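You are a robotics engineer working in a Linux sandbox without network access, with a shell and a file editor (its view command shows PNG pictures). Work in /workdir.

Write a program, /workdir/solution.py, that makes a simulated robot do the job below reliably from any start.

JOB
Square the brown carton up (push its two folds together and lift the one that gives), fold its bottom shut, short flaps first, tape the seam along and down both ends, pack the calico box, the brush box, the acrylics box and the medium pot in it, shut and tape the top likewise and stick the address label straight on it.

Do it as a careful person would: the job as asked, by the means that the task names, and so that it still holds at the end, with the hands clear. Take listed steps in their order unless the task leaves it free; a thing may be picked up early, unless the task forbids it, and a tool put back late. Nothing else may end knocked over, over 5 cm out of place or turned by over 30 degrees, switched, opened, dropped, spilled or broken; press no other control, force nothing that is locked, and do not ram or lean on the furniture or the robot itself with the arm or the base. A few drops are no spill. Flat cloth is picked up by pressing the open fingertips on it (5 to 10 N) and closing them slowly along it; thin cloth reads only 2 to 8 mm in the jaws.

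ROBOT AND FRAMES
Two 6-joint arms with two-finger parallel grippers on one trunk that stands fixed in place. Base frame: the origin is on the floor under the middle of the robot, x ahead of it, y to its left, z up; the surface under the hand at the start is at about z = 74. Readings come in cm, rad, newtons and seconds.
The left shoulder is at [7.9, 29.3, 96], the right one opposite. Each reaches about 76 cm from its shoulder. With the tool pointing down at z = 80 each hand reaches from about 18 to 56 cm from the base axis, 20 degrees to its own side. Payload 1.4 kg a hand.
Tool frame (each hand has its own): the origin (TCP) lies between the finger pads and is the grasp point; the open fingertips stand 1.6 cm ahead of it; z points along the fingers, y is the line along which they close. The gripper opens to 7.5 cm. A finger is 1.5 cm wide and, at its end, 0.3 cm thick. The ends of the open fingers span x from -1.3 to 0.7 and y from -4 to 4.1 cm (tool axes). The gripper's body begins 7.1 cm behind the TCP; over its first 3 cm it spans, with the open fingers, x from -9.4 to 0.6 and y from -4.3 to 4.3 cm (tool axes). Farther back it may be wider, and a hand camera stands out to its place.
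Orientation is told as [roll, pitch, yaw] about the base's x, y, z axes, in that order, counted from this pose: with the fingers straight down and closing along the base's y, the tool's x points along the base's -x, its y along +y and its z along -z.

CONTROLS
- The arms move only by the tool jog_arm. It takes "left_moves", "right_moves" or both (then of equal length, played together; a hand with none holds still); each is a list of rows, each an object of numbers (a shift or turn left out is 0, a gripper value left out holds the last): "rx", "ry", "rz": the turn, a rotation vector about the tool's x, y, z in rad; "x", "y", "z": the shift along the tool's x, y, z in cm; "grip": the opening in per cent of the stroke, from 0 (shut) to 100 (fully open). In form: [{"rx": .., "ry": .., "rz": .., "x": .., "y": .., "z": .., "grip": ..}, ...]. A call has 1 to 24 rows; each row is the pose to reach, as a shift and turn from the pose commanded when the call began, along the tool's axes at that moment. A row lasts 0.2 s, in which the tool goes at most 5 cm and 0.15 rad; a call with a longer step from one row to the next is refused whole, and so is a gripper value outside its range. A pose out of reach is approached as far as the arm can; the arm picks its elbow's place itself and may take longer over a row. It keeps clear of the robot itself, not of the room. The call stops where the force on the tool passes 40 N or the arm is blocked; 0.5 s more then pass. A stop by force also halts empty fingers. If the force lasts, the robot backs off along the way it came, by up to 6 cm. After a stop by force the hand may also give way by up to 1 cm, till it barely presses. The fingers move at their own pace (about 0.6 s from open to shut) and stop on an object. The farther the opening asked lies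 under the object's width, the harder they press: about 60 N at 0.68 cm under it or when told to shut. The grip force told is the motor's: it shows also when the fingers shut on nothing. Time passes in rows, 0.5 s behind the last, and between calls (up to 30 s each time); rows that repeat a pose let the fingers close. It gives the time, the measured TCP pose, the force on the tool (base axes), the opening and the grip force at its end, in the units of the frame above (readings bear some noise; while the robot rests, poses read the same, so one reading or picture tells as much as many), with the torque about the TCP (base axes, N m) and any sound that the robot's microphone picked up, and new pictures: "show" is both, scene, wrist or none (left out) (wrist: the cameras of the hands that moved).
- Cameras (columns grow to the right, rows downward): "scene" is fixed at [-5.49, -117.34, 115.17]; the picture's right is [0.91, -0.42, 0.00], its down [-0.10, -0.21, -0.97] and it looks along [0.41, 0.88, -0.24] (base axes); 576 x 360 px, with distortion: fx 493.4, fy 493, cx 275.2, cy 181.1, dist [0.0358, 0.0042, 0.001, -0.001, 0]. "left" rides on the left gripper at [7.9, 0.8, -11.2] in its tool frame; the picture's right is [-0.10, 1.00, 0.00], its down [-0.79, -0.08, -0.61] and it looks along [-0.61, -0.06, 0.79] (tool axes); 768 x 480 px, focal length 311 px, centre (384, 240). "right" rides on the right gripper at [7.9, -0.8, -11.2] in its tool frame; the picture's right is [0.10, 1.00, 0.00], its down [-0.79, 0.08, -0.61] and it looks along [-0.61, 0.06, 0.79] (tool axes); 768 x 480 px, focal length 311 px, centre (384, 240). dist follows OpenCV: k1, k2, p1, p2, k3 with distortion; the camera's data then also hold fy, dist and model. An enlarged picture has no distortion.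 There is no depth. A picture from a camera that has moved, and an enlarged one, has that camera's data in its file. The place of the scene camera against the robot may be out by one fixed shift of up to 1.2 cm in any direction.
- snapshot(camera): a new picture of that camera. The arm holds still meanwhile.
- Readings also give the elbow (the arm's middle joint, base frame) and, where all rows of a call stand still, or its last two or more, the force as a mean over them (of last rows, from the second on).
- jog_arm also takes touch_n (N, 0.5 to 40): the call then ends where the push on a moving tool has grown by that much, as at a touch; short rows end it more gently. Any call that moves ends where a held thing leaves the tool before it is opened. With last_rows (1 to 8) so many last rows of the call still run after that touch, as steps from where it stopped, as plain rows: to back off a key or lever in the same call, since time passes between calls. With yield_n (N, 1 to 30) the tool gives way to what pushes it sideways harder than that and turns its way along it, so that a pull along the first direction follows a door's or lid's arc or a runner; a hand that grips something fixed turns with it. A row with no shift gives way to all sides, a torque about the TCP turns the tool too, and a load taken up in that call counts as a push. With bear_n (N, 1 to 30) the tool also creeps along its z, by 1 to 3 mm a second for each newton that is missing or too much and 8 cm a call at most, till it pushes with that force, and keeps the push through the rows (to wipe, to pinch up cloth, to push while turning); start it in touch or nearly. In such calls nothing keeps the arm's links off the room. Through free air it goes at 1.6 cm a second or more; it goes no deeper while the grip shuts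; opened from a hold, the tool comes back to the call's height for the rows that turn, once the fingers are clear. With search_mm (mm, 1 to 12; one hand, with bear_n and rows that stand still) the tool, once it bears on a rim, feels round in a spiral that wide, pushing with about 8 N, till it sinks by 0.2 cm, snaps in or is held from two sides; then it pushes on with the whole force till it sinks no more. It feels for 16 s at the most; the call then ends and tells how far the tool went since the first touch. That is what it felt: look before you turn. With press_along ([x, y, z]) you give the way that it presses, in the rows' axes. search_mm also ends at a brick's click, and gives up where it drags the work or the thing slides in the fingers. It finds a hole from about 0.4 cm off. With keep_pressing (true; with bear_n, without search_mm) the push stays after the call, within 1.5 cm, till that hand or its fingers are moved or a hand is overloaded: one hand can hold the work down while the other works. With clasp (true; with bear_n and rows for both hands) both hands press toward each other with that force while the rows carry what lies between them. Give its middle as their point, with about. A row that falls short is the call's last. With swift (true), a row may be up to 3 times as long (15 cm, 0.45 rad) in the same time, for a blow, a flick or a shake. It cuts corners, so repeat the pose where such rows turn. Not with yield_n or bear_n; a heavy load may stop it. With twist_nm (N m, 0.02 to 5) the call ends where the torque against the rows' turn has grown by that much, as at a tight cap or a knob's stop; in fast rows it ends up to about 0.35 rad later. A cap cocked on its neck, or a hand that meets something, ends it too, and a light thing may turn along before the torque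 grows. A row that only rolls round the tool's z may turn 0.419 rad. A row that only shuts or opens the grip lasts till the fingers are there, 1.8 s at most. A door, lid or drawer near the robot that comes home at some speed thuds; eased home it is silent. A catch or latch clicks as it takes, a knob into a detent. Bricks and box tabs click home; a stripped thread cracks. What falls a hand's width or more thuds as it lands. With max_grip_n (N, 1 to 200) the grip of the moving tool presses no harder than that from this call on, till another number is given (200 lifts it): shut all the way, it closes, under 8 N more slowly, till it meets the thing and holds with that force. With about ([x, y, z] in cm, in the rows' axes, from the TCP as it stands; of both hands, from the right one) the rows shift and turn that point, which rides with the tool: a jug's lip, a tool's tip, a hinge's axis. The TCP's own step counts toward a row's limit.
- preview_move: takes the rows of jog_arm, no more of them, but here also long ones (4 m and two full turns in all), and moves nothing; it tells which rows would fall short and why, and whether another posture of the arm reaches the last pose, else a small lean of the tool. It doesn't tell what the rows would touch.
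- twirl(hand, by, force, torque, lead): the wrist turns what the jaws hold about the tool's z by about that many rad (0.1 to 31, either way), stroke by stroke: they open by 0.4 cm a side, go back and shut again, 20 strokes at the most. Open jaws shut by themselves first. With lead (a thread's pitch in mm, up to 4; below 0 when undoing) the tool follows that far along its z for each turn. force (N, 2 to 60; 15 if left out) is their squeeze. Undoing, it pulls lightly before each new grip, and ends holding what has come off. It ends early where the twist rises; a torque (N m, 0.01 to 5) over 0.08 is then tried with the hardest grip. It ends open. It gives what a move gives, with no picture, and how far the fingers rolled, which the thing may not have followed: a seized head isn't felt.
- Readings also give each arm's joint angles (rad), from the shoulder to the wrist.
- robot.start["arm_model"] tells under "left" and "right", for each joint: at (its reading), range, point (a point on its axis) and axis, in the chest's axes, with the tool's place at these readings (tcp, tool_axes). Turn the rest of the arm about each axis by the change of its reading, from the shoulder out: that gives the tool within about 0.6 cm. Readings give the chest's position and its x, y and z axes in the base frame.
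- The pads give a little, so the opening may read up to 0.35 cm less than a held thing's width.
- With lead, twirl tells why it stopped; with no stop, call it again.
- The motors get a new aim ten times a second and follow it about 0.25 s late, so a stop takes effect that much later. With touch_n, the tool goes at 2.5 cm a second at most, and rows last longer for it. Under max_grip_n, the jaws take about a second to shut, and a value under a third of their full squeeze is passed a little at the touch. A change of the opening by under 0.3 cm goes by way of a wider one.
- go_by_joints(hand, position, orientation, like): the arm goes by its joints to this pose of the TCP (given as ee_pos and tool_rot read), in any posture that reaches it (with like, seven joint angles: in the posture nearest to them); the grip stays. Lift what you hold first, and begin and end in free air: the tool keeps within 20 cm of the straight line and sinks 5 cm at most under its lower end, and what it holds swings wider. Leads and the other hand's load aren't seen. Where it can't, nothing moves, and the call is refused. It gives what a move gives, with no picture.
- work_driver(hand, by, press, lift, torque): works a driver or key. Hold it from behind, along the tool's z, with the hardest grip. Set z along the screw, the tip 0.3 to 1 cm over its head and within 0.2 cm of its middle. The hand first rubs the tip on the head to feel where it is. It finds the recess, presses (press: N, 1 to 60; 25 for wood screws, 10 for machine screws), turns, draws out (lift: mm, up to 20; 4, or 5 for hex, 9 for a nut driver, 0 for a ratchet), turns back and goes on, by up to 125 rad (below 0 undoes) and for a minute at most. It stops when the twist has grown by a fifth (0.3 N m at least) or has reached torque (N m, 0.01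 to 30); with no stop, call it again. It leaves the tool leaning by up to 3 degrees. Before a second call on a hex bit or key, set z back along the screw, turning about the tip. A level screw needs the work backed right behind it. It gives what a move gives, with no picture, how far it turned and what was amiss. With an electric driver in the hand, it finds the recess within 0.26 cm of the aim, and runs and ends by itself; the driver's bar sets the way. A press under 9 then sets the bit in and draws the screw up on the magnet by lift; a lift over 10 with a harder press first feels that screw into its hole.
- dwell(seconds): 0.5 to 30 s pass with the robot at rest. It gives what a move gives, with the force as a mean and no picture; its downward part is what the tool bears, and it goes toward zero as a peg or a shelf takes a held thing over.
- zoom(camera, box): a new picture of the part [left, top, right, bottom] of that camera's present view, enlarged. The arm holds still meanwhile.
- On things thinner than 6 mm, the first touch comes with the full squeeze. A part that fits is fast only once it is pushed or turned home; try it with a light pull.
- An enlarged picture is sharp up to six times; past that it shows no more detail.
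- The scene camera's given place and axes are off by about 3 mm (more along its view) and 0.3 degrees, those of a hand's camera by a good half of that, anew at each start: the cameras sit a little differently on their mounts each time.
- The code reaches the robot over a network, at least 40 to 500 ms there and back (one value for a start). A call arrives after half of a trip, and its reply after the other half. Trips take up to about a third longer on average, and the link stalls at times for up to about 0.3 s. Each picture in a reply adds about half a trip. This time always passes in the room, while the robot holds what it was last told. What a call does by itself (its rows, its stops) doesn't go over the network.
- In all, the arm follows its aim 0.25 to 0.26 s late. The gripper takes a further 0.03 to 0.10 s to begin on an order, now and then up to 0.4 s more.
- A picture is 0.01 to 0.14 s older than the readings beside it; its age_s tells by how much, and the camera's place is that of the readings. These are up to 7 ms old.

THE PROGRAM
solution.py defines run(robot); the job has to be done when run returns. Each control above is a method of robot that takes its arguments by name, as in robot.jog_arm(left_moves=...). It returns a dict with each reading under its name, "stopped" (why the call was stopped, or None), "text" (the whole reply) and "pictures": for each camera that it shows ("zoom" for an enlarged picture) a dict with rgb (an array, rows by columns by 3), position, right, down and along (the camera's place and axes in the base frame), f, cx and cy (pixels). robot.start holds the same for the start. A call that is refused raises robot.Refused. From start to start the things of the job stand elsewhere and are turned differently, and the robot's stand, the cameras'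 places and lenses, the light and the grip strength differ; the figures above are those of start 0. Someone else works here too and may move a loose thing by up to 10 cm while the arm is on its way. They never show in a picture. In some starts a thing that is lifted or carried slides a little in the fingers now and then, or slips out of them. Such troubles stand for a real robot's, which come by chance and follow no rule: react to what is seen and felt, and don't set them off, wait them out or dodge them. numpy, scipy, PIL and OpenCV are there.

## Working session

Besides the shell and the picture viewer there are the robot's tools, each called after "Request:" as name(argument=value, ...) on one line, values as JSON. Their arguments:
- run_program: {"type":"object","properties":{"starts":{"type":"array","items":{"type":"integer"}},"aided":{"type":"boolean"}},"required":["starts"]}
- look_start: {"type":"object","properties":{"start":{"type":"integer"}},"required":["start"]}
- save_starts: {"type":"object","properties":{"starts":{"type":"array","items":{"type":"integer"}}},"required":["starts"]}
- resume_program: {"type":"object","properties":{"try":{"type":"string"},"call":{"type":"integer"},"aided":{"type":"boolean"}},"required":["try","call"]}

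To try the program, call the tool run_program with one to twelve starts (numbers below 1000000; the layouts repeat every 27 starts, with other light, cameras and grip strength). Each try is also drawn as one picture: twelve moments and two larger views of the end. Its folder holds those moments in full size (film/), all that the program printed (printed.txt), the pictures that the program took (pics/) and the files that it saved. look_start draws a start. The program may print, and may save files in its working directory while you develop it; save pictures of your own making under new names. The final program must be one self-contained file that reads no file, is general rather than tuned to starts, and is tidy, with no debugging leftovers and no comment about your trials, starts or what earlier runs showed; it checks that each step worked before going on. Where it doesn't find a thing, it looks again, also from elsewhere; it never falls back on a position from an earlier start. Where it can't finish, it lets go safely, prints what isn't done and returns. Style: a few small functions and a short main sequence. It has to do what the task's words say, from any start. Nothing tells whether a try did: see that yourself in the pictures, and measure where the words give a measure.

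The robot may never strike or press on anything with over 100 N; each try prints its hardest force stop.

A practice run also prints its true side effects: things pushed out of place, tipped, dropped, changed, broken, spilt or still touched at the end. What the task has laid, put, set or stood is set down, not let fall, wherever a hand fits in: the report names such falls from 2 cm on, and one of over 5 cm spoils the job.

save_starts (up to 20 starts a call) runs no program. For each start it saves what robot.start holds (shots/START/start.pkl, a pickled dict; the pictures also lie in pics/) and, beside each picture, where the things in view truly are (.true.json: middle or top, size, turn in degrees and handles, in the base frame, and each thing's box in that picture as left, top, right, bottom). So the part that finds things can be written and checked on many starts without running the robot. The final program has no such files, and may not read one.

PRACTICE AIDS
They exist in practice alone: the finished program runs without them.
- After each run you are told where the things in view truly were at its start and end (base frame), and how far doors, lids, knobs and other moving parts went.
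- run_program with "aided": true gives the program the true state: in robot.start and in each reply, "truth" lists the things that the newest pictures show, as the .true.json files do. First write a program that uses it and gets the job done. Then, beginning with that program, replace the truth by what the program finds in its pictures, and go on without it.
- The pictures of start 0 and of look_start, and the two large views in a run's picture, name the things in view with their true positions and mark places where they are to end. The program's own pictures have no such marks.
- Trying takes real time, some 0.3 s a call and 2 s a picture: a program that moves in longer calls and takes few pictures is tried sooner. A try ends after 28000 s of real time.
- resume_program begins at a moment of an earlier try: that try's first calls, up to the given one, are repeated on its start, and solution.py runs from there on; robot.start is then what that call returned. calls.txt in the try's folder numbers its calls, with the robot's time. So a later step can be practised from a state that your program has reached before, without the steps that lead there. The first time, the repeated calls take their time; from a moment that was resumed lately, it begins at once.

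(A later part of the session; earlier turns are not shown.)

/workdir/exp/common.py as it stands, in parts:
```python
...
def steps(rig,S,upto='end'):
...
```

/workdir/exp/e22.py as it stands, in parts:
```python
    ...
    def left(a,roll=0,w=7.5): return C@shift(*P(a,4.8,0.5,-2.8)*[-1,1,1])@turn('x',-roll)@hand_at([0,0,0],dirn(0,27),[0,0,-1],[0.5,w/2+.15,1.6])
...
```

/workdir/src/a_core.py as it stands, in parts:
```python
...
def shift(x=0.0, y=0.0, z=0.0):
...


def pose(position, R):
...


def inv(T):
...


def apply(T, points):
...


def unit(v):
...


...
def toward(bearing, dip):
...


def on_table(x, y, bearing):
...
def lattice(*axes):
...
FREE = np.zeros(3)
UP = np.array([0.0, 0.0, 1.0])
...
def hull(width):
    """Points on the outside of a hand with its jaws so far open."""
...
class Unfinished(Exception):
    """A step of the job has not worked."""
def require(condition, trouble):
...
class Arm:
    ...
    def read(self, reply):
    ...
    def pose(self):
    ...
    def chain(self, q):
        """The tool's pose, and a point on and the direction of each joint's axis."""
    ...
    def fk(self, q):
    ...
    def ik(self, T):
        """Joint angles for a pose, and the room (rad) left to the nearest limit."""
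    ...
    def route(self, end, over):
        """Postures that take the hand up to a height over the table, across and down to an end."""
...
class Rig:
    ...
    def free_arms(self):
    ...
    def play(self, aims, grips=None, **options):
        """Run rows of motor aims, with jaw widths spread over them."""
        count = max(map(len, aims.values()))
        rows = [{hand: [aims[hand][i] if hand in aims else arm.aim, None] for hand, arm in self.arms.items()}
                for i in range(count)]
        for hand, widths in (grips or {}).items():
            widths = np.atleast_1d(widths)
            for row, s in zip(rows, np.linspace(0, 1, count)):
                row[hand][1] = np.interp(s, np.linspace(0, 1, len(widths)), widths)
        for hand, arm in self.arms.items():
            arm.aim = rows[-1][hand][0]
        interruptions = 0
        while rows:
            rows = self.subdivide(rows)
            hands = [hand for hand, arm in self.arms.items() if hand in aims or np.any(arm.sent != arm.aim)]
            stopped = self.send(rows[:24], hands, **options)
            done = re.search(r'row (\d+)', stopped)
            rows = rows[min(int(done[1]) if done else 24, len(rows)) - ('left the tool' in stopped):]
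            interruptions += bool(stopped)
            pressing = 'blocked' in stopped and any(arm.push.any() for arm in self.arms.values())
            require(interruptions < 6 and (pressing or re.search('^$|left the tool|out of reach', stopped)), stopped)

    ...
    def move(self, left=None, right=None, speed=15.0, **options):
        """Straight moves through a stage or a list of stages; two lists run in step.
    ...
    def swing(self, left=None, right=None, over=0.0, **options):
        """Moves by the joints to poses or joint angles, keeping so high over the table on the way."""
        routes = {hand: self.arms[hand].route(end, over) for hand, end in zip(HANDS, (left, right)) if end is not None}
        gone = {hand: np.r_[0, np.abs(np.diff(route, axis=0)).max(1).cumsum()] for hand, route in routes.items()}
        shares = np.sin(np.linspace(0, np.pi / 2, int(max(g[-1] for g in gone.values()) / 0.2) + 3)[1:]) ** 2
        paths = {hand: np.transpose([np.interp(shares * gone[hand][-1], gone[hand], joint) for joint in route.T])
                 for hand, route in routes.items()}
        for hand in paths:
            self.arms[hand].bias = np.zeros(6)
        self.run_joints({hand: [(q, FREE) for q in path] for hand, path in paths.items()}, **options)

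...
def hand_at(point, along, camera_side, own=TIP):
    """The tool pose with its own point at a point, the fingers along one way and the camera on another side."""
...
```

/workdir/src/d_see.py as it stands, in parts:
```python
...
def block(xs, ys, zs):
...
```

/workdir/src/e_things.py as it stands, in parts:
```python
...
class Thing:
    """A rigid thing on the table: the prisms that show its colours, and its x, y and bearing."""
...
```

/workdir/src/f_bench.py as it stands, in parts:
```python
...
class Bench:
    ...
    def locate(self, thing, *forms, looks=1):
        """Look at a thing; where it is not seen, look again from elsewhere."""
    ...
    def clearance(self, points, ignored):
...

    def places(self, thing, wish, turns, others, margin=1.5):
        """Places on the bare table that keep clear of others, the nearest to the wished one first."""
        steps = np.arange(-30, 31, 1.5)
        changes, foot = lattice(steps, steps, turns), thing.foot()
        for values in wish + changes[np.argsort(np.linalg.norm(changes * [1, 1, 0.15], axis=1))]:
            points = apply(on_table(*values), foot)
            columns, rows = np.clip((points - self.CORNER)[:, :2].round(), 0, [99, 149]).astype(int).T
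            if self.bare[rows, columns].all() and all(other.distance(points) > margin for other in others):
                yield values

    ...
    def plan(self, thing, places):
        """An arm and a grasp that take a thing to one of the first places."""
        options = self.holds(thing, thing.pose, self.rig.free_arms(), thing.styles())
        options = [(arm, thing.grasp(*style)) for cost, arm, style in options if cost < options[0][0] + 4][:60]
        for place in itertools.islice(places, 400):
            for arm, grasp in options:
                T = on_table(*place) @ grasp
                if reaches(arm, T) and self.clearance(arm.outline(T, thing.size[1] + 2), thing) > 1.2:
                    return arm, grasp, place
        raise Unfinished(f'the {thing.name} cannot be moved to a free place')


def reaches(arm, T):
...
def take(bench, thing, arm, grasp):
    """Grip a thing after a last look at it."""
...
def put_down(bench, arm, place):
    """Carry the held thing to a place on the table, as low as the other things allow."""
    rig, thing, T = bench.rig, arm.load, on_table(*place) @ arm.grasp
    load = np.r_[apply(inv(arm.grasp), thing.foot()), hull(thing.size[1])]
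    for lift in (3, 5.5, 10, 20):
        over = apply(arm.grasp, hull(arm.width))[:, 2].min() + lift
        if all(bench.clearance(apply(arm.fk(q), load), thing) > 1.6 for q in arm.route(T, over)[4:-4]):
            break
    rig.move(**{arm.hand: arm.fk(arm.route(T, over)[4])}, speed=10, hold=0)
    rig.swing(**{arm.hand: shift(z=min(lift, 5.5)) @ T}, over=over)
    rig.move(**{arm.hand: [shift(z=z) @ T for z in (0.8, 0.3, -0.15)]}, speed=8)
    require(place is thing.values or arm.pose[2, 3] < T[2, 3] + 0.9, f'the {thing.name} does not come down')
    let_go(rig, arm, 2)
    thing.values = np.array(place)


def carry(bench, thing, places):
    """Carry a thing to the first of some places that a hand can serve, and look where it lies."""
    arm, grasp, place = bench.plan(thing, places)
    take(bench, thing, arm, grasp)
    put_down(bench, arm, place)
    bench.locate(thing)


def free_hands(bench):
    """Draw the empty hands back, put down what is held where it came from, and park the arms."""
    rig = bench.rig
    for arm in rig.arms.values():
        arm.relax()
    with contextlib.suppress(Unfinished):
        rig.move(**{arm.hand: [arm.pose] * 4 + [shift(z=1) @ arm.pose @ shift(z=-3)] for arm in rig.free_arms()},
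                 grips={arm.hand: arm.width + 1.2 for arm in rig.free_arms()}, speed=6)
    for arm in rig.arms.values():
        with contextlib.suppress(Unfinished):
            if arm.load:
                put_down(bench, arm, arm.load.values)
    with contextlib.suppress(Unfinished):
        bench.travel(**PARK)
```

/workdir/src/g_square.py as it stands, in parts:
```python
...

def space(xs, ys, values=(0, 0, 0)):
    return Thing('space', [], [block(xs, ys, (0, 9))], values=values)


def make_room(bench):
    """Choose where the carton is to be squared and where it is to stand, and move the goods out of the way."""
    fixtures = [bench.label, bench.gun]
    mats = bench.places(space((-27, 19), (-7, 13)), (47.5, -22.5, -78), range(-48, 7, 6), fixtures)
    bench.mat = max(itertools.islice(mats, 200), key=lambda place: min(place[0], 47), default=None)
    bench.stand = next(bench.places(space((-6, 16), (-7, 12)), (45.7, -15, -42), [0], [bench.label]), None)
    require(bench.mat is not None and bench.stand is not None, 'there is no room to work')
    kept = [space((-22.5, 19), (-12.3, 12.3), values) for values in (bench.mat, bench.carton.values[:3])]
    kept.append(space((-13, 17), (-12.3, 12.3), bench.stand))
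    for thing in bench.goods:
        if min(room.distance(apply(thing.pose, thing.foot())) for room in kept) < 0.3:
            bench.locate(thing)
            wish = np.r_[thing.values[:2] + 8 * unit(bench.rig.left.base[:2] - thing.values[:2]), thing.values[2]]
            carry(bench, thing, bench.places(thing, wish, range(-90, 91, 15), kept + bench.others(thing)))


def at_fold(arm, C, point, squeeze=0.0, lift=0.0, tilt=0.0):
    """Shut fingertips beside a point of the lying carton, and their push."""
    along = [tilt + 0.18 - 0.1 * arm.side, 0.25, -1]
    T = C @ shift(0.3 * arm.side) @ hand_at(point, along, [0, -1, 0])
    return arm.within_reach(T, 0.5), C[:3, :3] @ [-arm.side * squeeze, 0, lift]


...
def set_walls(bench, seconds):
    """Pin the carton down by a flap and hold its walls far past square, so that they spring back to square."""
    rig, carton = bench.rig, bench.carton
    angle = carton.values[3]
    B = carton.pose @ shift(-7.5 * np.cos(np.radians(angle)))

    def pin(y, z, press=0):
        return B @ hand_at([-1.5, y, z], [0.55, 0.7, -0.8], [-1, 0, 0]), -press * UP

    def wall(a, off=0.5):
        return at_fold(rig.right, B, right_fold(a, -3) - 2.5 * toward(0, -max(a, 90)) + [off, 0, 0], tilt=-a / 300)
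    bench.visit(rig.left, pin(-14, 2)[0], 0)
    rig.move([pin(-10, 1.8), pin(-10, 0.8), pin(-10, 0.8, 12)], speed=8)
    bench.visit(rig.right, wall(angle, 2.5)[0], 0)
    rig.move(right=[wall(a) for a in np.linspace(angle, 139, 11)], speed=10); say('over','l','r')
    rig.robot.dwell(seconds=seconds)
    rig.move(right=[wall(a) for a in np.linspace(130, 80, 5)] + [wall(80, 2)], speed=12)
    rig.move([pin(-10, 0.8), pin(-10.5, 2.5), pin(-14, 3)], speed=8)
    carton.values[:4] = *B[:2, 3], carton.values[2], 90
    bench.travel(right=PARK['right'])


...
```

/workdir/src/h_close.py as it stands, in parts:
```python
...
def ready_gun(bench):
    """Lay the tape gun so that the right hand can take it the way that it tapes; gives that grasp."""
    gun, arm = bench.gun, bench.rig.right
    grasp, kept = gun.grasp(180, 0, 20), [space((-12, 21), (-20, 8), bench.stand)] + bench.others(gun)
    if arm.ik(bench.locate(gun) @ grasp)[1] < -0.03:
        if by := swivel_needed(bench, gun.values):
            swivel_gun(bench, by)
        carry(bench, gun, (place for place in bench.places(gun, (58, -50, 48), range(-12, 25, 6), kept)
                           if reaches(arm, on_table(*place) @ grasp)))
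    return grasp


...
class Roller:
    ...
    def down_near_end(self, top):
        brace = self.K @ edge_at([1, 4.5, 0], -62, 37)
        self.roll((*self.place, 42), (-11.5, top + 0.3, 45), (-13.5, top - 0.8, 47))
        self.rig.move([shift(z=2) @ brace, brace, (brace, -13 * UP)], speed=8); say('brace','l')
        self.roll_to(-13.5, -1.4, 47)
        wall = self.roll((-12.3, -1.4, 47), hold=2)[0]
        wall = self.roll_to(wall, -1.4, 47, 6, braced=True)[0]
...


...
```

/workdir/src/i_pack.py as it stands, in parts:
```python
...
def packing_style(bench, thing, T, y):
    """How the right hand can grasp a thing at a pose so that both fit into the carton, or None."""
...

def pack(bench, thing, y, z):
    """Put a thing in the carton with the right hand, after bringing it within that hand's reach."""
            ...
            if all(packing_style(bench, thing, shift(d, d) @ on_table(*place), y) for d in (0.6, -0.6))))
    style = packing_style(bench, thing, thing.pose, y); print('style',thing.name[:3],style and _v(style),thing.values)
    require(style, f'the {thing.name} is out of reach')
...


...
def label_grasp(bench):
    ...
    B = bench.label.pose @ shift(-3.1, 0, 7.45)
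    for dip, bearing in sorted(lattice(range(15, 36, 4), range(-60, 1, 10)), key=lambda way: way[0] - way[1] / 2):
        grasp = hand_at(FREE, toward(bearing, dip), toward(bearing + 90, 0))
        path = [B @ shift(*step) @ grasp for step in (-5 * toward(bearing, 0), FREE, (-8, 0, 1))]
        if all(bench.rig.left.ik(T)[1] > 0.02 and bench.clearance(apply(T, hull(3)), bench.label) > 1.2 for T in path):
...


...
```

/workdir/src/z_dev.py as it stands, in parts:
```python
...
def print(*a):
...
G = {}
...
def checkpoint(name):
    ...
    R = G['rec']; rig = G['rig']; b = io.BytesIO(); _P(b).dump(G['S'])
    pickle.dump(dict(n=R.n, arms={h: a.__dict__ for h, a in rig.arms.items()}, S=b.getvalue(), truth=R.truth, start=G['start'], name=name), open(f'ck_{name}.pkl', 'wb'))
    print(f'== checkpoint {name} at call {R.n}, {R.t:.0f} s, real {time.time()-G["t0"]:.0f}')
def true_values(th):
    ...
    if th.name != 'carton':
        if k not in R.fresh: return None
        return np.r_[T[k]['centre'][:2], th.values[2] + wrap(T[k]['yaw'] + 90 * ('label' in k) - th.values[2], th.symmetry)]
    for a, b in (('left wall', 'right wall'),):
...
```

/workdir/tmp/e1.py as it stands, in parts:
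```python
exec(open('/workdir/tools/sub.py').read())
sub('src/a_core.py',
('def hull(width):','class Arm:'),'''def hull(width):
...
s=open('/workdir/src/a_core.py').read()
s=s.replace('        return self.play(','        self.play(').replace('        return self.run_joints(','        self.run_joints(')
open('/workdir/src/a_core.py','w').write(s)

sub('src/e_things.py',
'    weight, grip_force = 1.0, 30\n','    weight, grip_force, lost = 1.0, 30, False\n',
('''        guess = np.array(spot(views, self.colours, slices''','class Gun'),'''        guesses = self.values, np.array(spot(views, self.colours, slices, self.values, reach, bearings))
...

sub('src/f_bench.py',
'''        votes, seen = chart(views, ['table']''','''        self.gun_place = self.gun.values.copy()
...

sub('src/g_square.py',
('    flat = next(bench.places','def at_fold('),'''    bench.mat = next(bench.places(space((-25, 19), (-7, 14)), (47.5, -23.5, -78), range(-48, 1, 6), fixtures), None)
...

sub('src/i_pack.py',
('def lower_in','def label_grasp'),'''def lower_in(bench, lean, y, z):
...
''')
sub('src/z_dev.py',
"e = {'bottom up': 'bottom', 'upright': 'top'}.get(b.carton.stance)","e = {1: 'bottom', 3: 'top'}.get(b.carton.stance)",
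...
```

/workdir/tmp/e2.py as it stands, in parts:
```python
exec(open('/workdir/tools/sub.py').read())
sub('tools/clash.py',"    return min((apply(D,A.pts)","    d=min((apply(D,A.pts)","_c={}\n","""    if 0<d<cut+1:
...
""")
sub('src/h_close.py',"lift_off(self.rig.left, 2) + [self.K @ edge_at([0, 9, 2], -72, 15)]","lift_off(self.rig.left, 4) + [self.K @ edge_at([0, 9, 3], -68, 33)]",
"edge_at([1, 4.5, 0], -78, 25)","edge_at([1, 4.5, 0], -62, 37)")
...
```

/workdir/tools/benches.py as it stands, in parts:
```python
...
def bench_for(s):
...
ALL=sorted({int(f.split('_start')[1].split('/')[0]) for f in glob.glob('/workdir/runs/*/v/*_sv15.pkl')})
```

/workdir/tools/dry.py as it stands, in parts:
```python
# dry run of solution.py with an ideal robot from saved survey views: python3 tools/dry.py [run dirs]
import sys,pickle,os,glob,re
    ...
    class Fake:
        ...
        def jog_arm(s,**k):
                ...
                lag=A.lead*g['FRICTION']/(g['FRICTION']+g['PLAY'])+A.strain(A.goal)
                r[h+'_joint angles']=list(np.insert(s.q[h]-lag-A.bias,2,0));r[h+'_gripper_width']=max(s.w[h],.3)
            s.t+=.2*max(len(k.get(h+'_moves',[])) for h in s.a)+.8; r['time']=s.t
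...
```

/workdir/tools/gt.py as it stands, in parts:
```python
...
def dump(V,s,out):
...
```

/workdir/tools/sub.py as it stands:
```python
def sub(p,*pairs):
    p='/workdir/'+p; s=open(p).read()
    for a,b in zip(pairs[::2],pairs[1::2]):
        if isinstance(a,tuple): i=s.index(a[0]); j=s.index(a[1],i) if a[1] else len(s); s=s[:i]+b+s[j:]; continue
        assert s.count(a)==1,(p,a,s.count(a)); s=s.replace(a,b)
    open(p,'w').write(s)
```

Request:
resume_program(try="076_start10", call=51, aided=true)

```text
start 10: the program ran to its end; ended at 286 s after 86 calls; force stops 0; side effects: none; picture: runs/081_start10/film.png
truly, at the start (base frame, cm): brown carton middle [49.7, -22.2, 74.2], turned -78.0 degrees; calico box middle [43.6, -5.1, 75.8], turned 3.0 degrees; brown carton inside top [45.6, -23.0, 81.8], turned -78.0 degrees; brush box middle [44.4, 0.4, 75.0], turned 13.0 degrees; acrylics box middle [33.1, 7.5, 75.7], turned 5.0 degrees; medium pot middle [53.3, 13.7, 75.9], turned 61.0 degrees; address label middle [60.4, 4.8, 81.5], turned -70.0 degrees; brown carton left bottom flap middle [41.0, -20.4, 74.8], turned to 0.0 degrees (shut 90.0, open 0.0); brown carton front bottom flap middle [41.3, -23.9, 74.2], turned to 0.0 degrees (shut 90.0, open 0.0); brown carton left wall middle [49.0, -18.7, 74.8], turned to 2.0 degrees (shut 90.0, open 0.0); brown carton back bottom flap middle [44.3, -38.6, 75.1], turned to 0.0 degrees (shut 90.0, open 0.0); brown carton right bottom flap middle [45.4, -42.0, 74.4], turned to -0.0 degrees (shut 90.0, open 0.0); brown carton left top flap middle [57.1, -17.1, 74.8], turned to 0.0 degrees (shut 90.0, open 0.0); brown carton back wall middle [52.7, -36.9, 75.1], turned to 178.0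 degrees (shut 90.0, open 0.0); brown carton front top flap middle [58.2, -20.4, 74.2], turned to 0.0 degrees (shut 90.0, open 0.0); label feeder middle [64.0, 6.1, 77.7], turned -70.0 degrees
truly, at the end (base frame, cm): brown carton middle [53.5, -22.2, 74.2], turned -77.0 degrees; calico box middle [41.8, 11.6, 75.8], turned -27.0 degrees; brown carton inside top [49.4, -23.2, 81.9], turned -77.0 degrees; brush box middle [38.5, 22.8, 75.5], turned -18.0 degrees; acrylics box middle [30.9, 16.1, 75.7], turned 56.0 degrees; medium pot middle [53.3, 13.7, 75.9], turned 61.0 degrees; address label middle [60.4, 4.8, 81.5], turned -70.0 degrees; brown carton back top flap middle [65.3, -34.9, 75.1], turned to 0.0 degrees (shut 90.0, open 0.0); brown carton back wall middle [56.9, -36.8, 75.1], turned to 178.0 degrees (shut 90.0, open 0.0); brown carton right top flap middle [65.7, -38.4, 74.4], turned to -0.0 degrees (shut 90.0, open 0.0); brown carton right wall middle [57.7, -40.3, 74.4], turned to 2.0 degrees (shut 90.0, open 0.0); brown carton front top flap middle [61.9, -20.3, 74.2], turned to 0.0 degrees (shut 90.0, open 0.0); brown carton back bottom flap middle [48.5, -38.8, 75.1], turned to 0.5 degrees (shut 90.0, open 0.0); brown carton left top flap middle [60.8, -17.0, 74.8], turned to 0.0 degrees (shut 90.0, open 0.0); brown carton left wall middle [52.7, -18.8, 74.8], turned to 2.0 degrees (shut 90.0, open 0.0); brown carton right bottom flap middle [49.7, -42.1, 74.4], turned to -0.1 degrees (shut 90.0, open 0.0)
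truly, parts that move: brown carton left bottom flap turns from 90 (shut) to 0 (open) degrees: 0 at the start, 0 to 0 on the way, 0 at the end; brown carton front bottom flap turns from 90 (shut) to 0 (open) degrees: 0 at the start, 0 to 0.1 on the way, 0.1 at the end; brown carton left wall turns from 90 (shut) to 0 (open) degrees: 2 at the start, 2 to 2 on the way, 2 at the end; brown carton back bottom flap turns from 90 (shut) to 0 (open) degrees: 0 at the start, 0 to 0.6 on the way, 0.5 at the end; brown carton right bottom flap turns from 90 (shut) to 0 (open) degrees: -0 at the start, -0.1 to -0 on the way, -0.1 at the end; brown carton left top flap turns from 90 (shut) to 0 (open) degrees: 0 at the start, 0 to 0 on the way, 0 at the end; brown carton back wall turns from 90 (shut) to 0 (open) degrees: 178 at the start, 178 to 178 on the way, 178 at the end; brown carton front top flap turns from 90 (shut) to 0 (open) degrees: 0 at the start, 0 to 0.1 on the way, 0 at the end
```

```bash
cd /workdir && ./show 4 420 '*mishap*' | grep -v '!!' | cut -c1-190
```

```text
08:01:39
## runs/081_start10
45 60 never e-12.2,1.0,-5.5 13.4,25.2 F-1,-1,27 q0.1,7.7,4.6,12.8,-0.8,-0.2
52 45 11 ok e-8.0,.5,-6.0 10.0,17.6 F0,-1,13 q0.2,4.4,3.1,10.1,0.3,0.5 bad 10.8,19.0
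52 45 from0 11.0 ok e-7.5,.3,-5.7 9.5,16.9 F0,-0,13 q-0.2,4.2,2.5,10.2,-0.1,-0.4 bad 10.6,19.0
52 45 eased 15.5 ok e-8.6,.7,-6.3 10.7,19.3 F-1,-0,16 q0.2,4.8,2.8,11.6,-0.1,0.6 bad 11.8,21.4
52 45 jump 11.0 ok e-7.4,.4,-5.8 9.4,16.6 F-0,1,14 q-.2,4.5,2.5,9.7,-.3,-.3 bad 11.2,19.7
58 35 7 ok e-5.4,.4,-5.9 7.9,12.9 F2,-0,8 q.2,4.0,1.9,7.0,.4,.7 bad 8.9,14.6
62 25 9 ok e-8.6,0.6,-11.5 14.4,21.4 F-1,0,26 q0.1,7.4,3.7,10.3,-0.4,-0.0 bad 15.5,23.4
62 25 from0 9.5 ok e-8.6,0.7,-11.4 14.3,21.3 F-0,0,28 q0.1,7.3,3.9,10.1,-0.2,1.8 bad 15.9,24.1
62 25 eased 11.0 ok e-8.0,0.9,-10.8 13.5,19.9 F0,-1,28 q.4,6.7,4.0,9.1,-.2,1.6 bad 15.1,22.7
62 25 jump 8.0 ok e-7.5,0.9,-10.7 13.1,19.7 F0,0,27 q.5,6.8,3.0,9.8,-.2,1.1 bad 15.2,23.2
end 137 calls 286 s real 118 cpu 2
```

```bash
cd /workdir && python3 - <<'E'
exec(open('tools/sub.py').read())
sub('tools/dry.py',"""                r[h+'_joint angles']=""","""                if h+'_moves' in k:
                    import inspect
                    T,P,X=A.chain(s.q[h]-lag); F=np.linalg.norm(np.linalg.solve(np.c_[np.cross(X,T[:3,3]-P),X],lag*g['STIFFNESS'])[:3]); e=g['gap'](T,A.fk(s.q[h]))[0]
                    if e-.38*F>3.9: g['print']('  ','>'.join(f[3] for f in inspect.stack()[5:9][::-1] if f[3] not in('run','experiment','<lambda>','steps','move','run_joints','persevere','close_carton')),G['rec'].n,f'block{h[0]} {5+.38*F-e:.1f} F{F:.0f}')
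                r[h+'_joint angles']=""")
sub('src/z_dev.py',"""    pickle.dump(dict(n=R.n, arms=""","""    if any(a.load for a in rig.arms.values()): return
    pickle.dump(dict(n=R.n, arms=""")
sub('src/a_core.py',
"""        gone = {hand: np.r_[0, np.abs(np.diff(route, axis=0)).max(1).cumsum()] for hand, route in routes.items()}
""","""        steps = {hand: np.abs(np.diff(route, axis=0)).max(1) for hand, route in routes.items()}
        gone = {hand: np.r_[0, np.cumsum(step + np.minimum(step, 0.04))] for hand, step in steps.items()}
""","for g in gone.values()) / 0.2)","for g in gone.values()) / 0.22)",
"""            pressing = 'blocked' in stopped and any(arm.push.any() for arm in self.arms.values())
            require(interruptions < 6 and (pressing or""","""            strained = 'blocked' in stopped and len(self.free_arms()) < 2
            require(interruptions < 6 and (strained or""")
sub('src/f_bench.py',"    rig.move(**{arm.hand: arm.fk(arm.route(T, over)[4])}, speed=10, hold=0)\n","")
sub('src/g_square.py',"pin(-10, 0.8, 12)","pin(-10, 0.9, 9)",
"""def space(xs, ys, values=(0, 0, 0)):
    return Thing('space', [], [block(xs, ys, (0, 9))], values=values)""","""def space(*plots, at=(0, 0, 0)):
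    return Thing('space', [], [block(plot[:2], plot[2:], (0, 9)) for plot in plots], values=at)""",
"space((-27, 19), (-7, 13))","space((-27, 19, -7, 13), (-40, -27, -5, 4))","space((-6, 16), (-7, 12))","space((-6, 16, -7, 12))",
"space((-22.5, 19), (-12.3, 12.3), values)","space((-22.5, 19, -12.3, 12.3), at=values)","space((-13, 17), (-12.3, 12.3), bench.stand)","space((-13, 17, -12.3, 12.3), at=bench.stand)")
sub('src/h_close.py',"space((-12, 21), (-20, 8), bench.stand)","space((-12, 21, -20, 8), at=bench.stand)")
E
./go end; ./dryall 0 1 10 15
```

```text
08:01:53
10 Mishap: the calico box cannot be moved to a free place.
10 at [176] pack_goods>pack>carry>plan
10 EXC Abort() experiment:1833 > steps:1831 > persevere:1631 > note_mishap:1761
lean fold_short_flaps right n=4: 1: -17 , 0: -14 , 10: -14 
fold_shut>fold_short_flaps LR n=2: 10: 3.2 finB-elbow, 0: 3.3 finB-elbow
fold_shut>roll_right_flap LR n=4: 10: 1.6 j5-elbow, 1: 1.6 j5-upper, 15: 1.9 j5-upper
lean roll_right_flap right n=4: 1: -14 , 0: -11 , 10: -10 
fold_shut>bar_long_flaps>T LR n=4: 0: 1.6 tipA-body, 1: 1.6 tipA-body, 10: 1.6 tipA-body
fold_shut>bar_long_flaps LR n=4: 0: 1.8 tipA-body, 1: 1.8 tipA-body, 10: 1.8 tipA-body
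roll_to>roll LR n=4: 0: 3.1 tipA-groller, 1: 3.1 tipA-groller, 10: 3.1 tipA-groller
lean along_seam left n=4: 1: -13 , 0: -11 , 15: -10 
run_tape>along_seam LR n=4: 0: 3.1 tipA-groller, 1: 3.1 tipA-groller, 10: 3.1 tipA-groller
down_near_end>roll rK n=4: 0: 2.0 motor-trunk, 1: 2.0 motor-trunk, 10: 2.0 motor-trunk
roll_to>roll rK n=4: 0: 2.0 motor-trunk, 1: 2.0 motor-trunk, 10: 2.0 motor-trunk
roll blockl n=4: 0: 0.4 F17, 1: 0.4 F17, 10: 0.4 F17
stand_carton>set_on_stand>T lK n=4: 1: 1.7 j4-beam, 0: 2.0 j4-beam, 10: 2.1 j4-beam
stick_label LR n=3: 0: 3.3 tipA-finA, 1: 3.3 tipA-finA, 15: 3.3 tipA-finA
set_walls blockl n=1: 1: 0.9 F13
look_at>visit>T LR n=1: 1: 2.6 j5-cam
lean down_near_end left n=1: 1: -9 
stand_carton>set_on_stand lK n=1: 1: 2.4 j4-beam
stand_carton>set_on_stand lE n=1: 1: 0.6 cam-calic0
```

```bash
cd /workdir && python3 - <<'E'
exec(open('tools/sub.py').read())
sub('src/f_bench.py',"""one of the first places.""","""one of the first places, or None.""",
"        raise Unfinished(f'the {thing.name} cannot be moved to a free place')\n","        return None\n",
('''    """Carry a thing to the first of some''','def free_hands'),
'''    """Carry a thing to the first of some places that a hand can serve; tells whether there was one."""
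    if plan := bench.plan(thing, places):
        arm, grasp, place = plan
        take(bench, thing, arm, grasp)
        put_down(bench, arm, place)
        bench.locate(thing)
    return bool(plan)


def set_aside(bench, thing, kept):
    """Move a thing out of some spaces, toward the left arm."""
    bench.locate(thing)
    wish = np.r_[thing.values[:2] + 8 * unit(bench.rig.left.base[:2] - thing.values[:2]), thing.values[2]]
    require(carry(bench, thing, bench.places(thing, wish, range(-90, 91, 15), kept + bench.others(thing), 2)),
            f'the {thing.name} cannot be moved out of the way')


''')
sub('src/g_square.py',("            bench.locate(thing)\n","\n\ndef at_fold"),"            set_aside(bench, thing, kept + [relay(bench)])\n",
"def make_room(bench):",'''def relay(bench):
    """Where the left hand lays things down for the right one."""
    return space((-22, -15, -2, 15), at=bench.stand)


def make_room(bench):''')
sub('src/h_close.py',"""        carry(bench, gun, (place for place in bench.places(gun, (58, -50, 48), range(-12, 25, 6), kept)
                           if reaches(arm, on_table(*place) @ grasp)))
""","""        places = bench.places(gun, (58, -50, 48), range(-12, 25, 6), kept)
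        require(carry(bench, gun, (place for place in places if reaches(arm, on_table(*place) @ grasp))),
                'the tape gun cannot be laid ready')
""","-13 * UP","-11.5 * UP")
sub('src/i_pack.py',('def pack(bench, thing, y, z):',"    style = packing_style(bench, thing, thing.pose, y); print"),
'''def bring_near(bench, thing, y):
    """Lay a thing where the right hand can take it; other goods make way if they have to."""
    wish = np.r_[apply(on_table(*bench.stand), [-20, 7, 0])[:2], 30]
    others = [other for other in bench.others(thing) if other in bench.goods]
    others.sort(key=lambda other: -np.linalg.norm(other.values[:2] - wish[:2]))
    while not carry(bench, thing, (
            place for place in bench.places(thing, wish, range(-180, 180, 20), bench.others(thing), 2, reach=12)
            if all(packing_style(bench, thing, shift(d, d) @ on_table(*place), y) for d in (0.6, -0.6)))):
        require(others, f'the {thing.name} cannot be brought near')
        set_aside(bench, others.pop(), [relay(bench)])


def pack(bench, thing, y, z):
    """Put a thing in the carton with the right hand."""
    if not packing_style(bench, thing, bench.locate(thing), y):
        bring_near(bench, thing, y)
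''')
sub('src/f_bench.py',"others, margin=1.5):","others, margin=1.5, reach=30):","np.arange(-30, 31, 1.5)","np.arange(-reach, reach + 1, 1.5)")
E
./go end; time ./dryall 10 4 20 13 7 11; tail -qn1 tmp/d/*
```

```text
08:03:41
4 Mishap: the label is out of reach.
4 at [325] stick_label>peel_label>label_grasp
4 EXC Abort() experiment:1855 > steps:1853 > persevere:1653 > note_mishap:1783
lean fold_short_flaps right n=6: 4: -14 , 7: -14 , 10: -14 
fold_shut>fold_short_flaps LR n=6: 20: 2.8 finB-elbow, 4: 3.0 finB-elbow, 13: 3.0 finB-upper
fold_shut>roll_right_flap LR n=6: 10: 1.6 j5-elbow, 4: 1.8 j5-upper, 11: 1.8 j5-upper
lean roll_right_flap right n=6: 4: -11 , 20: -11 , 7: -10 
fold_shut>bar_long_flaps>T LR n=6: 4: 1.6 tipA-body, 7: 1.6 tipA-body, 10: 1.6 tipA-body
fold_shut>bar_long_flaps LR n=6: 4: 1.8 tipA-body, 7: 1.8 tipA-body, 10: 1.8 tipA-body
roll_to>roll LR n=6: 4: 3.1 tipA-groller, 7: 3.1 tipA-groller, 10: 3.1 tipA-groller
lean along_seam left n=6: 4: -11 , 13: -11 , 11: -10 
run_tape>along_seam LR n=6: 4: 3.1 tipA-groller, 7: 3.1 tipA-groller, 10: 3.1 tipA-groller
down_near_end>roll rK n=6: 4: 2.0 motor-trunk, 7: 2.0 motor-trunk, 10: 2.0 motor-trunk
roll_to>roll rK n=6: 4: 2.0 motor-trunk, 7: 2.0 motor-trunk, 10: 2.0 motor-trunk
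roll blockl n=5: 20: 0.9 F20, 11: 1.0 F15, 4: 1.0 F16
stand_carton>set_on_stand>T lK n=6: 13: 1.9 j4-beam, 4: 2.0 j4-beam, 11: 2.0 j4-beam
take>visit>T LR n=2: 4: 2.7 finB-j5, 10: 3.1 finB-j5
set_walls blockl n=1: 11: 0.6 F13
carry>take lE n=1: 13: 0.4 finB-addre1
lean stick_label left n=1: 20: -10 
end 376 calls 967 s real 41 cpu 39
end 374 calls 953 s real 44 cpu 39
end 384 calls 970 s real 45 cpu 43
end 410 calls 1026 s real 47 cpu 46
end 325 calls 827 s real 39 cpu 36
end 352 calls 893 s real 40 cpu 35
real	2m12.728s
user	3m57.486s
sys	0m1.834s
```

```bash
cd /workdir && cat > tmp/t6.py <<'E'
exec(open('/workdir/tools/benches.py').read())
np.set_printoptions(precision=1)
for s in ALL:
    b=bench_for(s); st=next(b.places(space((-6,16,-7,12)),(45.7,-15,-42),[0],[b.label])); b.carton.values=np.r_[st,90,90,90,90,90,3]; b.things=[b.carton,b.label]
    B=b.label.pose@shift(-3.1,0,7.45); o=[]
    for side,pull in((90,(-8,0,1)),(-90,(-8,0,1)),(90,(-7,2,2.5))):
      for dip,bearing in sorted(lattice(range(15,36,4),range(-80,1,10)),key=lambda w:w[0]-w[1]/2):
        g=hand_at(FREE,toward(bearing,dip),toward(bearing+side,0)); path=[B@shift(*p)@g for p in(-5*toward(bearing,0),FREE,pull)]
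        if all(b.rig.left.ik(T)[1]>.02 and b.clearance(apply(T,hull(3)),b.label)>1.2 for T in path): o.append((int(dip),int(bearing))); break
      else: o.append(None)
    print(s,st,b.label.values,apply(inv(b.carton.pose),B[:3,3])[:2],*o)
E
python3 tmp/t6.py
```

```text
0 [ 45.7 -15.  -42. ] [61.1 11.4 -9.2] [-8.8 28.3] (15, 0) (15, 0) (15, 0)
1 [ 45.7 -15.  -42. ] [45.7 15.6 33.1] [-21.3  19.7] (15, 0) (27, -40) (15, 0)
2 [ 45.7 -15.  -42. ] [48.4 24.1 34.5] [-24.9  27.9] (15, 0) (27, -30) (15, 0)
3 [ 45.7 -15.  -42. ] [55.3 13.7 16.1] [-13.7  25.2] (15, 0) (15, 0) (15, 0)
4 [ 45.7 -15.  -42. ] [60.9  2.7 32.6] [-1.4 20.3] None (15, -70) None
5 [ 45.7 -15.  -42. ] [55.  11.  13.3] [-12.2  23. ] (15, -10) (15, -10) (15, -10)
6 [ 45.7 -15.  -42. ] [57.8 16.2 36.3] [-12.5  28.3] (15, -30) (15, -30) (15, -20)
7 [ 45.7 -15.  -42. ] [59.8  8.3 12.9] [-6.9 24.2] (15, -20) (15, -20) (15, -20)
8 [ 45.7 -15.  -42. ] [56.2 12.6  8. ] [-12.7  25.2] (15, 0) (15, 0) (15, 0)
9 [ 45.7 -15.  -42. ] [ 59.8  12.3 -11.7] [-10.5  28.2] (19, 0) (23, 0) (19, 0)
10 [ 45.7 -15.  -42. ] [59.9  4.5 20.2] [-3.9 21.2] (15, -50) (15, -50) (15, -50)
11 [ 45.7 -15.  -42. ] [52.1 11.5 40.3] [-13.4  20.9] (15, -40) (15, -30) (15, -40)
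13 [ 45.7 -15.  -42. ] [58.4  9.3 24.8] [-8.  23.7] (15, -40) (15, -40) (15, -40)
14 [ 45.7 -15.  -42. ] [53.1 16.  -4. ] [-17.7  26.1] (19, 0) (27, 0) (19, 0)
15 [ 45.7 -15.  -42. ] [57.3 22.  12.7] [-17.9  32.8] (15, 0) (19, 0) (15, 0)
17 [ 45.7 -15.  -42. ] [55.1  9.9 29.6] [-10.7  21.8] (15, -40) (15, -30) (15, -40)
18 [ 45.7 -15.  -42. ] [59.5 23.3 32.9] [-16.2  34.7] (15, 0) (15, -10) (15, 0)
19 [ 42.7 -15.  -42. ] [ 65.4  -2.2 -49.7] [ 5.2 25.1] (15, 0) (15, 0) (15, 0)
20 [ 45.7 -15.  -42. ] [59.4  4.1 16.2] [-4.3 20.7] (15, -50) (15, -40) (15, -50)
21 [ 45.7 -15.  -42. ] [58.2  6.8 13.9] [-7. 22.] (15, -30) (19, -30) (15, -30)
23 [ 45.7 -15.  -42. ] [51.8 16.1 18.1] [-17.8  24.5] (15, 0) (19, -10) (15, 0)
26 [ 45.7 -15.  -42. ] [55.   9.9 31.3] [-10.6  21.8] (15, -40) (15, -30) (15, -40)
```

```bash
cd /workdir && python3 - <<'E'
exec(open('tools/sub.py').read())
sub('src/i_pack.py',("    for dip, bearing in sorted(lattice","        path = ["),
"""    for dip, bearing, side in sorted(lattice(range(15, 36, 4), range(-80, 1, 10), (90, -90)),
                                     key=lambda way: way @ [1, -0.5, -0.1]):
        grasp = hand_at(FREE, toward(bearing, dip), toward(bearing + side, 0))
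""")
E
./go end; ./dryall 4 | grep -i label
```

```text
08:06:10
stick_label>peel_label lE n=1: 4: -0.4 finA-addre1
lean stick_label left n=1: 4: -13 
```

Request:
run_program(starts=[1,10], aided=true)

```text
start 1: the program ran to its end; ended at 266 s after 94 calls; force stops 0; side effects: kit label is still touched; kit carton right is still touched; kit carton left is still touched; picture: runs/082_start1/film.png
truly, at the start (base frame, cm): brown carton middle [52.3, -15.9, 74.2], turned -78.0 degrees; calico box middle [35.0, -1.7, 75.8], turned 29.0 degrees; brown carton inside top [48.1, -16.8, 81.8], turned -78.0 degrees; brush box middle [35.4, 5.4, 75.0], turned 13.0 degrees; acrylics box middle [26.8, 19.9, 75.7], turned -138.0 degrees; medium pot middle [38.7, 26.0, 75.9], turned -125.0 degrees; address label middle [45.8, 15.9, 81.5], turned -57.0 degrees; brown carton left bottom flap middle [43.5, -14.2, 74.8], turned to 0.0 degrees (shut 90.0, open 0.0); brown carton front bottom flap middle [43.8, -17.7, 74.2], turned to 0.0 degrees (shut 90.0, open 0.0); brown carton left wall middle [51.5, -12.5, 74.8], turned to 2.0 degrees (shut 90.0, open 0.0); brown carton back bottom flap middle [47.0, -32.4, 75.1], turned to 0.0 degrees (shut 90.0, open 0.0); label feeder middle [49.0, 17.9, 77.7], turned -57.0 degrees; brown carton left top flap middle [59.6, -10.8, 74.8], turned to 0.0 degrees (shut 90.0, open 0.0); brown carton right bottom flap middle [48.1, -35.7, 74.4], turned to -0.0 degrees (shut 90.0, open 0.0); brown carton front top flap middle [60.7, -14.1, 74.2], turned to 0.0 degrees (shut 90.0, open 0.0); brown carton back wall middle [55.4, -30.6, 75.1], turned to 178.0 degrees (shut 90.0, open 0.0)
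truly, at the end (base frame, cm): brown carton middle [48.4, -16.4, 74.2], turned -77.0 degrees; calico box middle [29.7, 12.0, 75.8], turned 28.0 degrees; brown carton inside top [44.3, -17.4, 81.8], turned -77.0 degrees; brush box middle [35.4, 5.4, 75.0], turned 13.0 degrees; acrylics box middle [26.8, 19.9, 75.7], turned -138.0 degrees; medium pot middle [38.7, 26.0, 75.9], turned -125.0 degrees; address label middle [45.8, 15.9, 81.5], turned -57.0 degrees; brown carton left wall middle [45.9, -5.5, 81.9], turned to 90.3 degrees (shut 90.0, open 0.0); brown carton right wall middle [51.0, -27.3, 81.9], turned to 90.3 degrees (shut 90.0, open 0.0); brown carton left top flap middle [53.9, -3.6, 81.9], turned to 0.0 degrees (shut 90.0, open 0.0); brown carton right bottom flap middle [43.0, -29.1, 81.8], turned to -0.0 degrees (shut 90.0, open 0.0); brown carton right top flap middle [59.0, -25.4, 81.9], turned to -0.0 degrees (shut 90.0, open 0.0); brown carton left bottom flap middle [37.8, -7.4, 81.9], turned to 0.1 degrees (shut 90.0, open 0.0); brown carton back wall middle [48.4, -16.3, 89.5], turned to 89.7 degrees (shut 90.0, open 0.0); brown carton back top flap middle [56.8, -14.3, 89.5], turned to 0.0 degrees (shut 90.0, open 0.0); brown carton front top flap middle [56.8, -14.4, 74.2], turned to 0.1 degrees (shut 90.0, open 0.0)
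truly, parts that move: brown carton left bottom flap turns from 90 (shut) to 0 (open) degrees: 0 at the start, 0 to 0.1 on the way, 0.1 at the end; brown carton front bottom flap turns from 90 (shut) to 0 (open) degrees: 0 at the start, 0 to 0.2 on the way, 0.1 at the end; brown carton left wall turns from 90 (shut) to 0 (open) degrees: 2 at the start, 2 to 135 on the way, 90.3 at the end; brown carton back bottom flap turns from 90 (shut) to 0 (open) degrees: 0 at the start, 0 to 0 on the way, 0 at the end; brown carton left top flap turns from 90 (shut) to 0 (open) degrees: 0 at the start, 0 to 0 on the way, 0 at the end; brown carton right bottom flap turns from 90 (shut) to 0 (open) degrees: -0 at the start, -0 to -0 on the way, -0 at the end; brown carton front top flap turns from 90 (shut) to 0 (open) degrees: 0 at the start, 0 to 0.1 on the way, 0.1 at the end; brown carton back wall turns from 90 (shut) to 0 (open) degrees: 178 at the start, 45 to 178 on the way, 89.7 at the end

start 10: the program ran to its end; ended at 923 s after 328 calls; force stops 0; side effects: none; picture: runs/082_start10/film.png
truly, at the start (base frame, cm): brown carton middle [49.7, -22.2, 74.2], turned -78.0 degrees; calico box middle [43.6, -5.1, 75.8], turned 3.0 degrees; brown carton inside top [45.6, -23.0, 81.8], turned -78.0 degrees; brush box middle [44.4, 0.4, 75.0], turned 13.0 degrees; acrylics box middle [33.1, 7.5, 75.7], turned 5.0 degrees; medium pot middle [53.3, 13.7, 75.9], turned 61.0 degrees; address label middle [60.4, 4.8, 81.5], turned -70.0 degrees; brown carton left bottom flap middle [41.0, -20.4, 74.8], turned to 0.0 degrees (shut 90.0, open 0.0); brown carton front bottom flap middle [41.3, -23.9, 74.2], turned to 0.0 degrees (shut 90.0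, open 0.0); brown carton left wall middle [49.0, -18.7, 74.8], turned to 2.0 degrees (shut 90.0, open 0.0); brown carton back bottom flap middle [44.3, -38.6, 75.1], turned to 0.0 degrees (shut 90.0, open 0.0); brown carton right bottom flap middle [45.4, -42.0, 74.4], turned to -0.0 degrees (shut 90.0, open 0.0); brown carton left top flap middle [57.1, -17.1, 74.8], turned to 0.0 degrees (shut 90.0, open 0.0); brown carton back wall middle [52.7, -36.9, 75.1], turned to 178.0 degrees (shut 90.0, open 0.0); brown carton front top flap middle [58.2, -20.4, 74.2], turned to 0.0 degrees (shut 90.0, open 0.0); label feeder middle [64.0, 6.1, 77.7], turned -70.0 degrees
truly, at the end (base frame, cm): brown carton middle [43.4, -13.8, 79.0], turned -23.0 degrees; calico box middle [39.1, -24.2, 76.5], turned 157.0 degrees; brush box middle [37.7, -24.2, 79.3], turned 158.0 degrees; medium pot middle [53.3, 13.7, 75.9], turned 61.0 degrees; address label middle [60.4, 4.8, 81.5], turned -70.0 degrees; brown carton right top flap middle [51.0, -25.4, 87.2], turned to -0.3 degrees (shut 90.0, open 0.0); brown carton left top flap middle [30.4, -16.7, 87.2], turned to 0.0 degrees (shut 90.0, open 0.0); brown carton back top flap middle [37.9, -28.3, 87.6], turned to -0.4 degrees (shut 90.0, open 0.0); brown carton front top flap middle [43.3, -13.9, 87.6], turned to 1.3 degrees (shut 90.0, open 0.0); brown carton right wall middle [50.9, -25.4, 79.0], turned to 87.4 degrees (shut 90.0, open 0.0); brown carton left wall middle [30.4, -16.7, 79.0], turned to 87.4 degrees (shut 90.0, open 0.0); brown carton back wall middle [38.0, -28.2, 79.0], turned to 92.6 degrees (shut 90.0, open 0.0); brown carton left bottom flap middle [33.9, -18.0, 74.5], turned to 89.8 degrees (shut 90.0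, open 0.0); brown carton back bottom flap middle [39.4, -24.7, 74.2], turned to 90.0 degrees (shut 90.0, open 0.0); brown carton front bottom flap middle [41.9, -17.4, 74.2], turned to 90.1 degrees (shut 90.0, open 0.0); red tape gun middle [58.0, -48.4, 76.9], turned 43.0 degrees
truly, parts that move: brown carton left bottom flap turns from 90 (shut) to 0 (open) degrees: 0 at the start, 0 to 101.7 on the way, 89.8 at the end; brown carton front bottom flap turns from 90 (shut) to 0 (open) degrees: 0 at the start, -3.7 to 90.3 on the way, 90.1 at the end; brown carton left wall turns from 90 (shut) to 0 (open) degrees: 2 at the start, 2 to 135 on the way, 87.4 at the end; brown carton back bottom flap turns from 90 (shut) to 0 (open) degrees: 0 at the start, 0 to 90.3 on the way, 90 at the end; brown carton right bottom flap turns from 90 (shut) to 0 (open) degrees: -0 at the start, -0 to 101.5 on the way, 89.8 at the end; brown carton left top flap turns from 90 (shut) to 0 (open) degrees: 0 at the start, 0 to 0 on the way, 0 at the end; brown carton back wall turns from 90 (shut) to 0 (open) degrees: 178 at the start, 45 to 178 on the way, 92.6 at the end; brown carton front top flap turns from 90 (shut) to 0 (open) degrees: 0 at the start, -1.3 to 2.6 on the way, 1.3 at the end
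```

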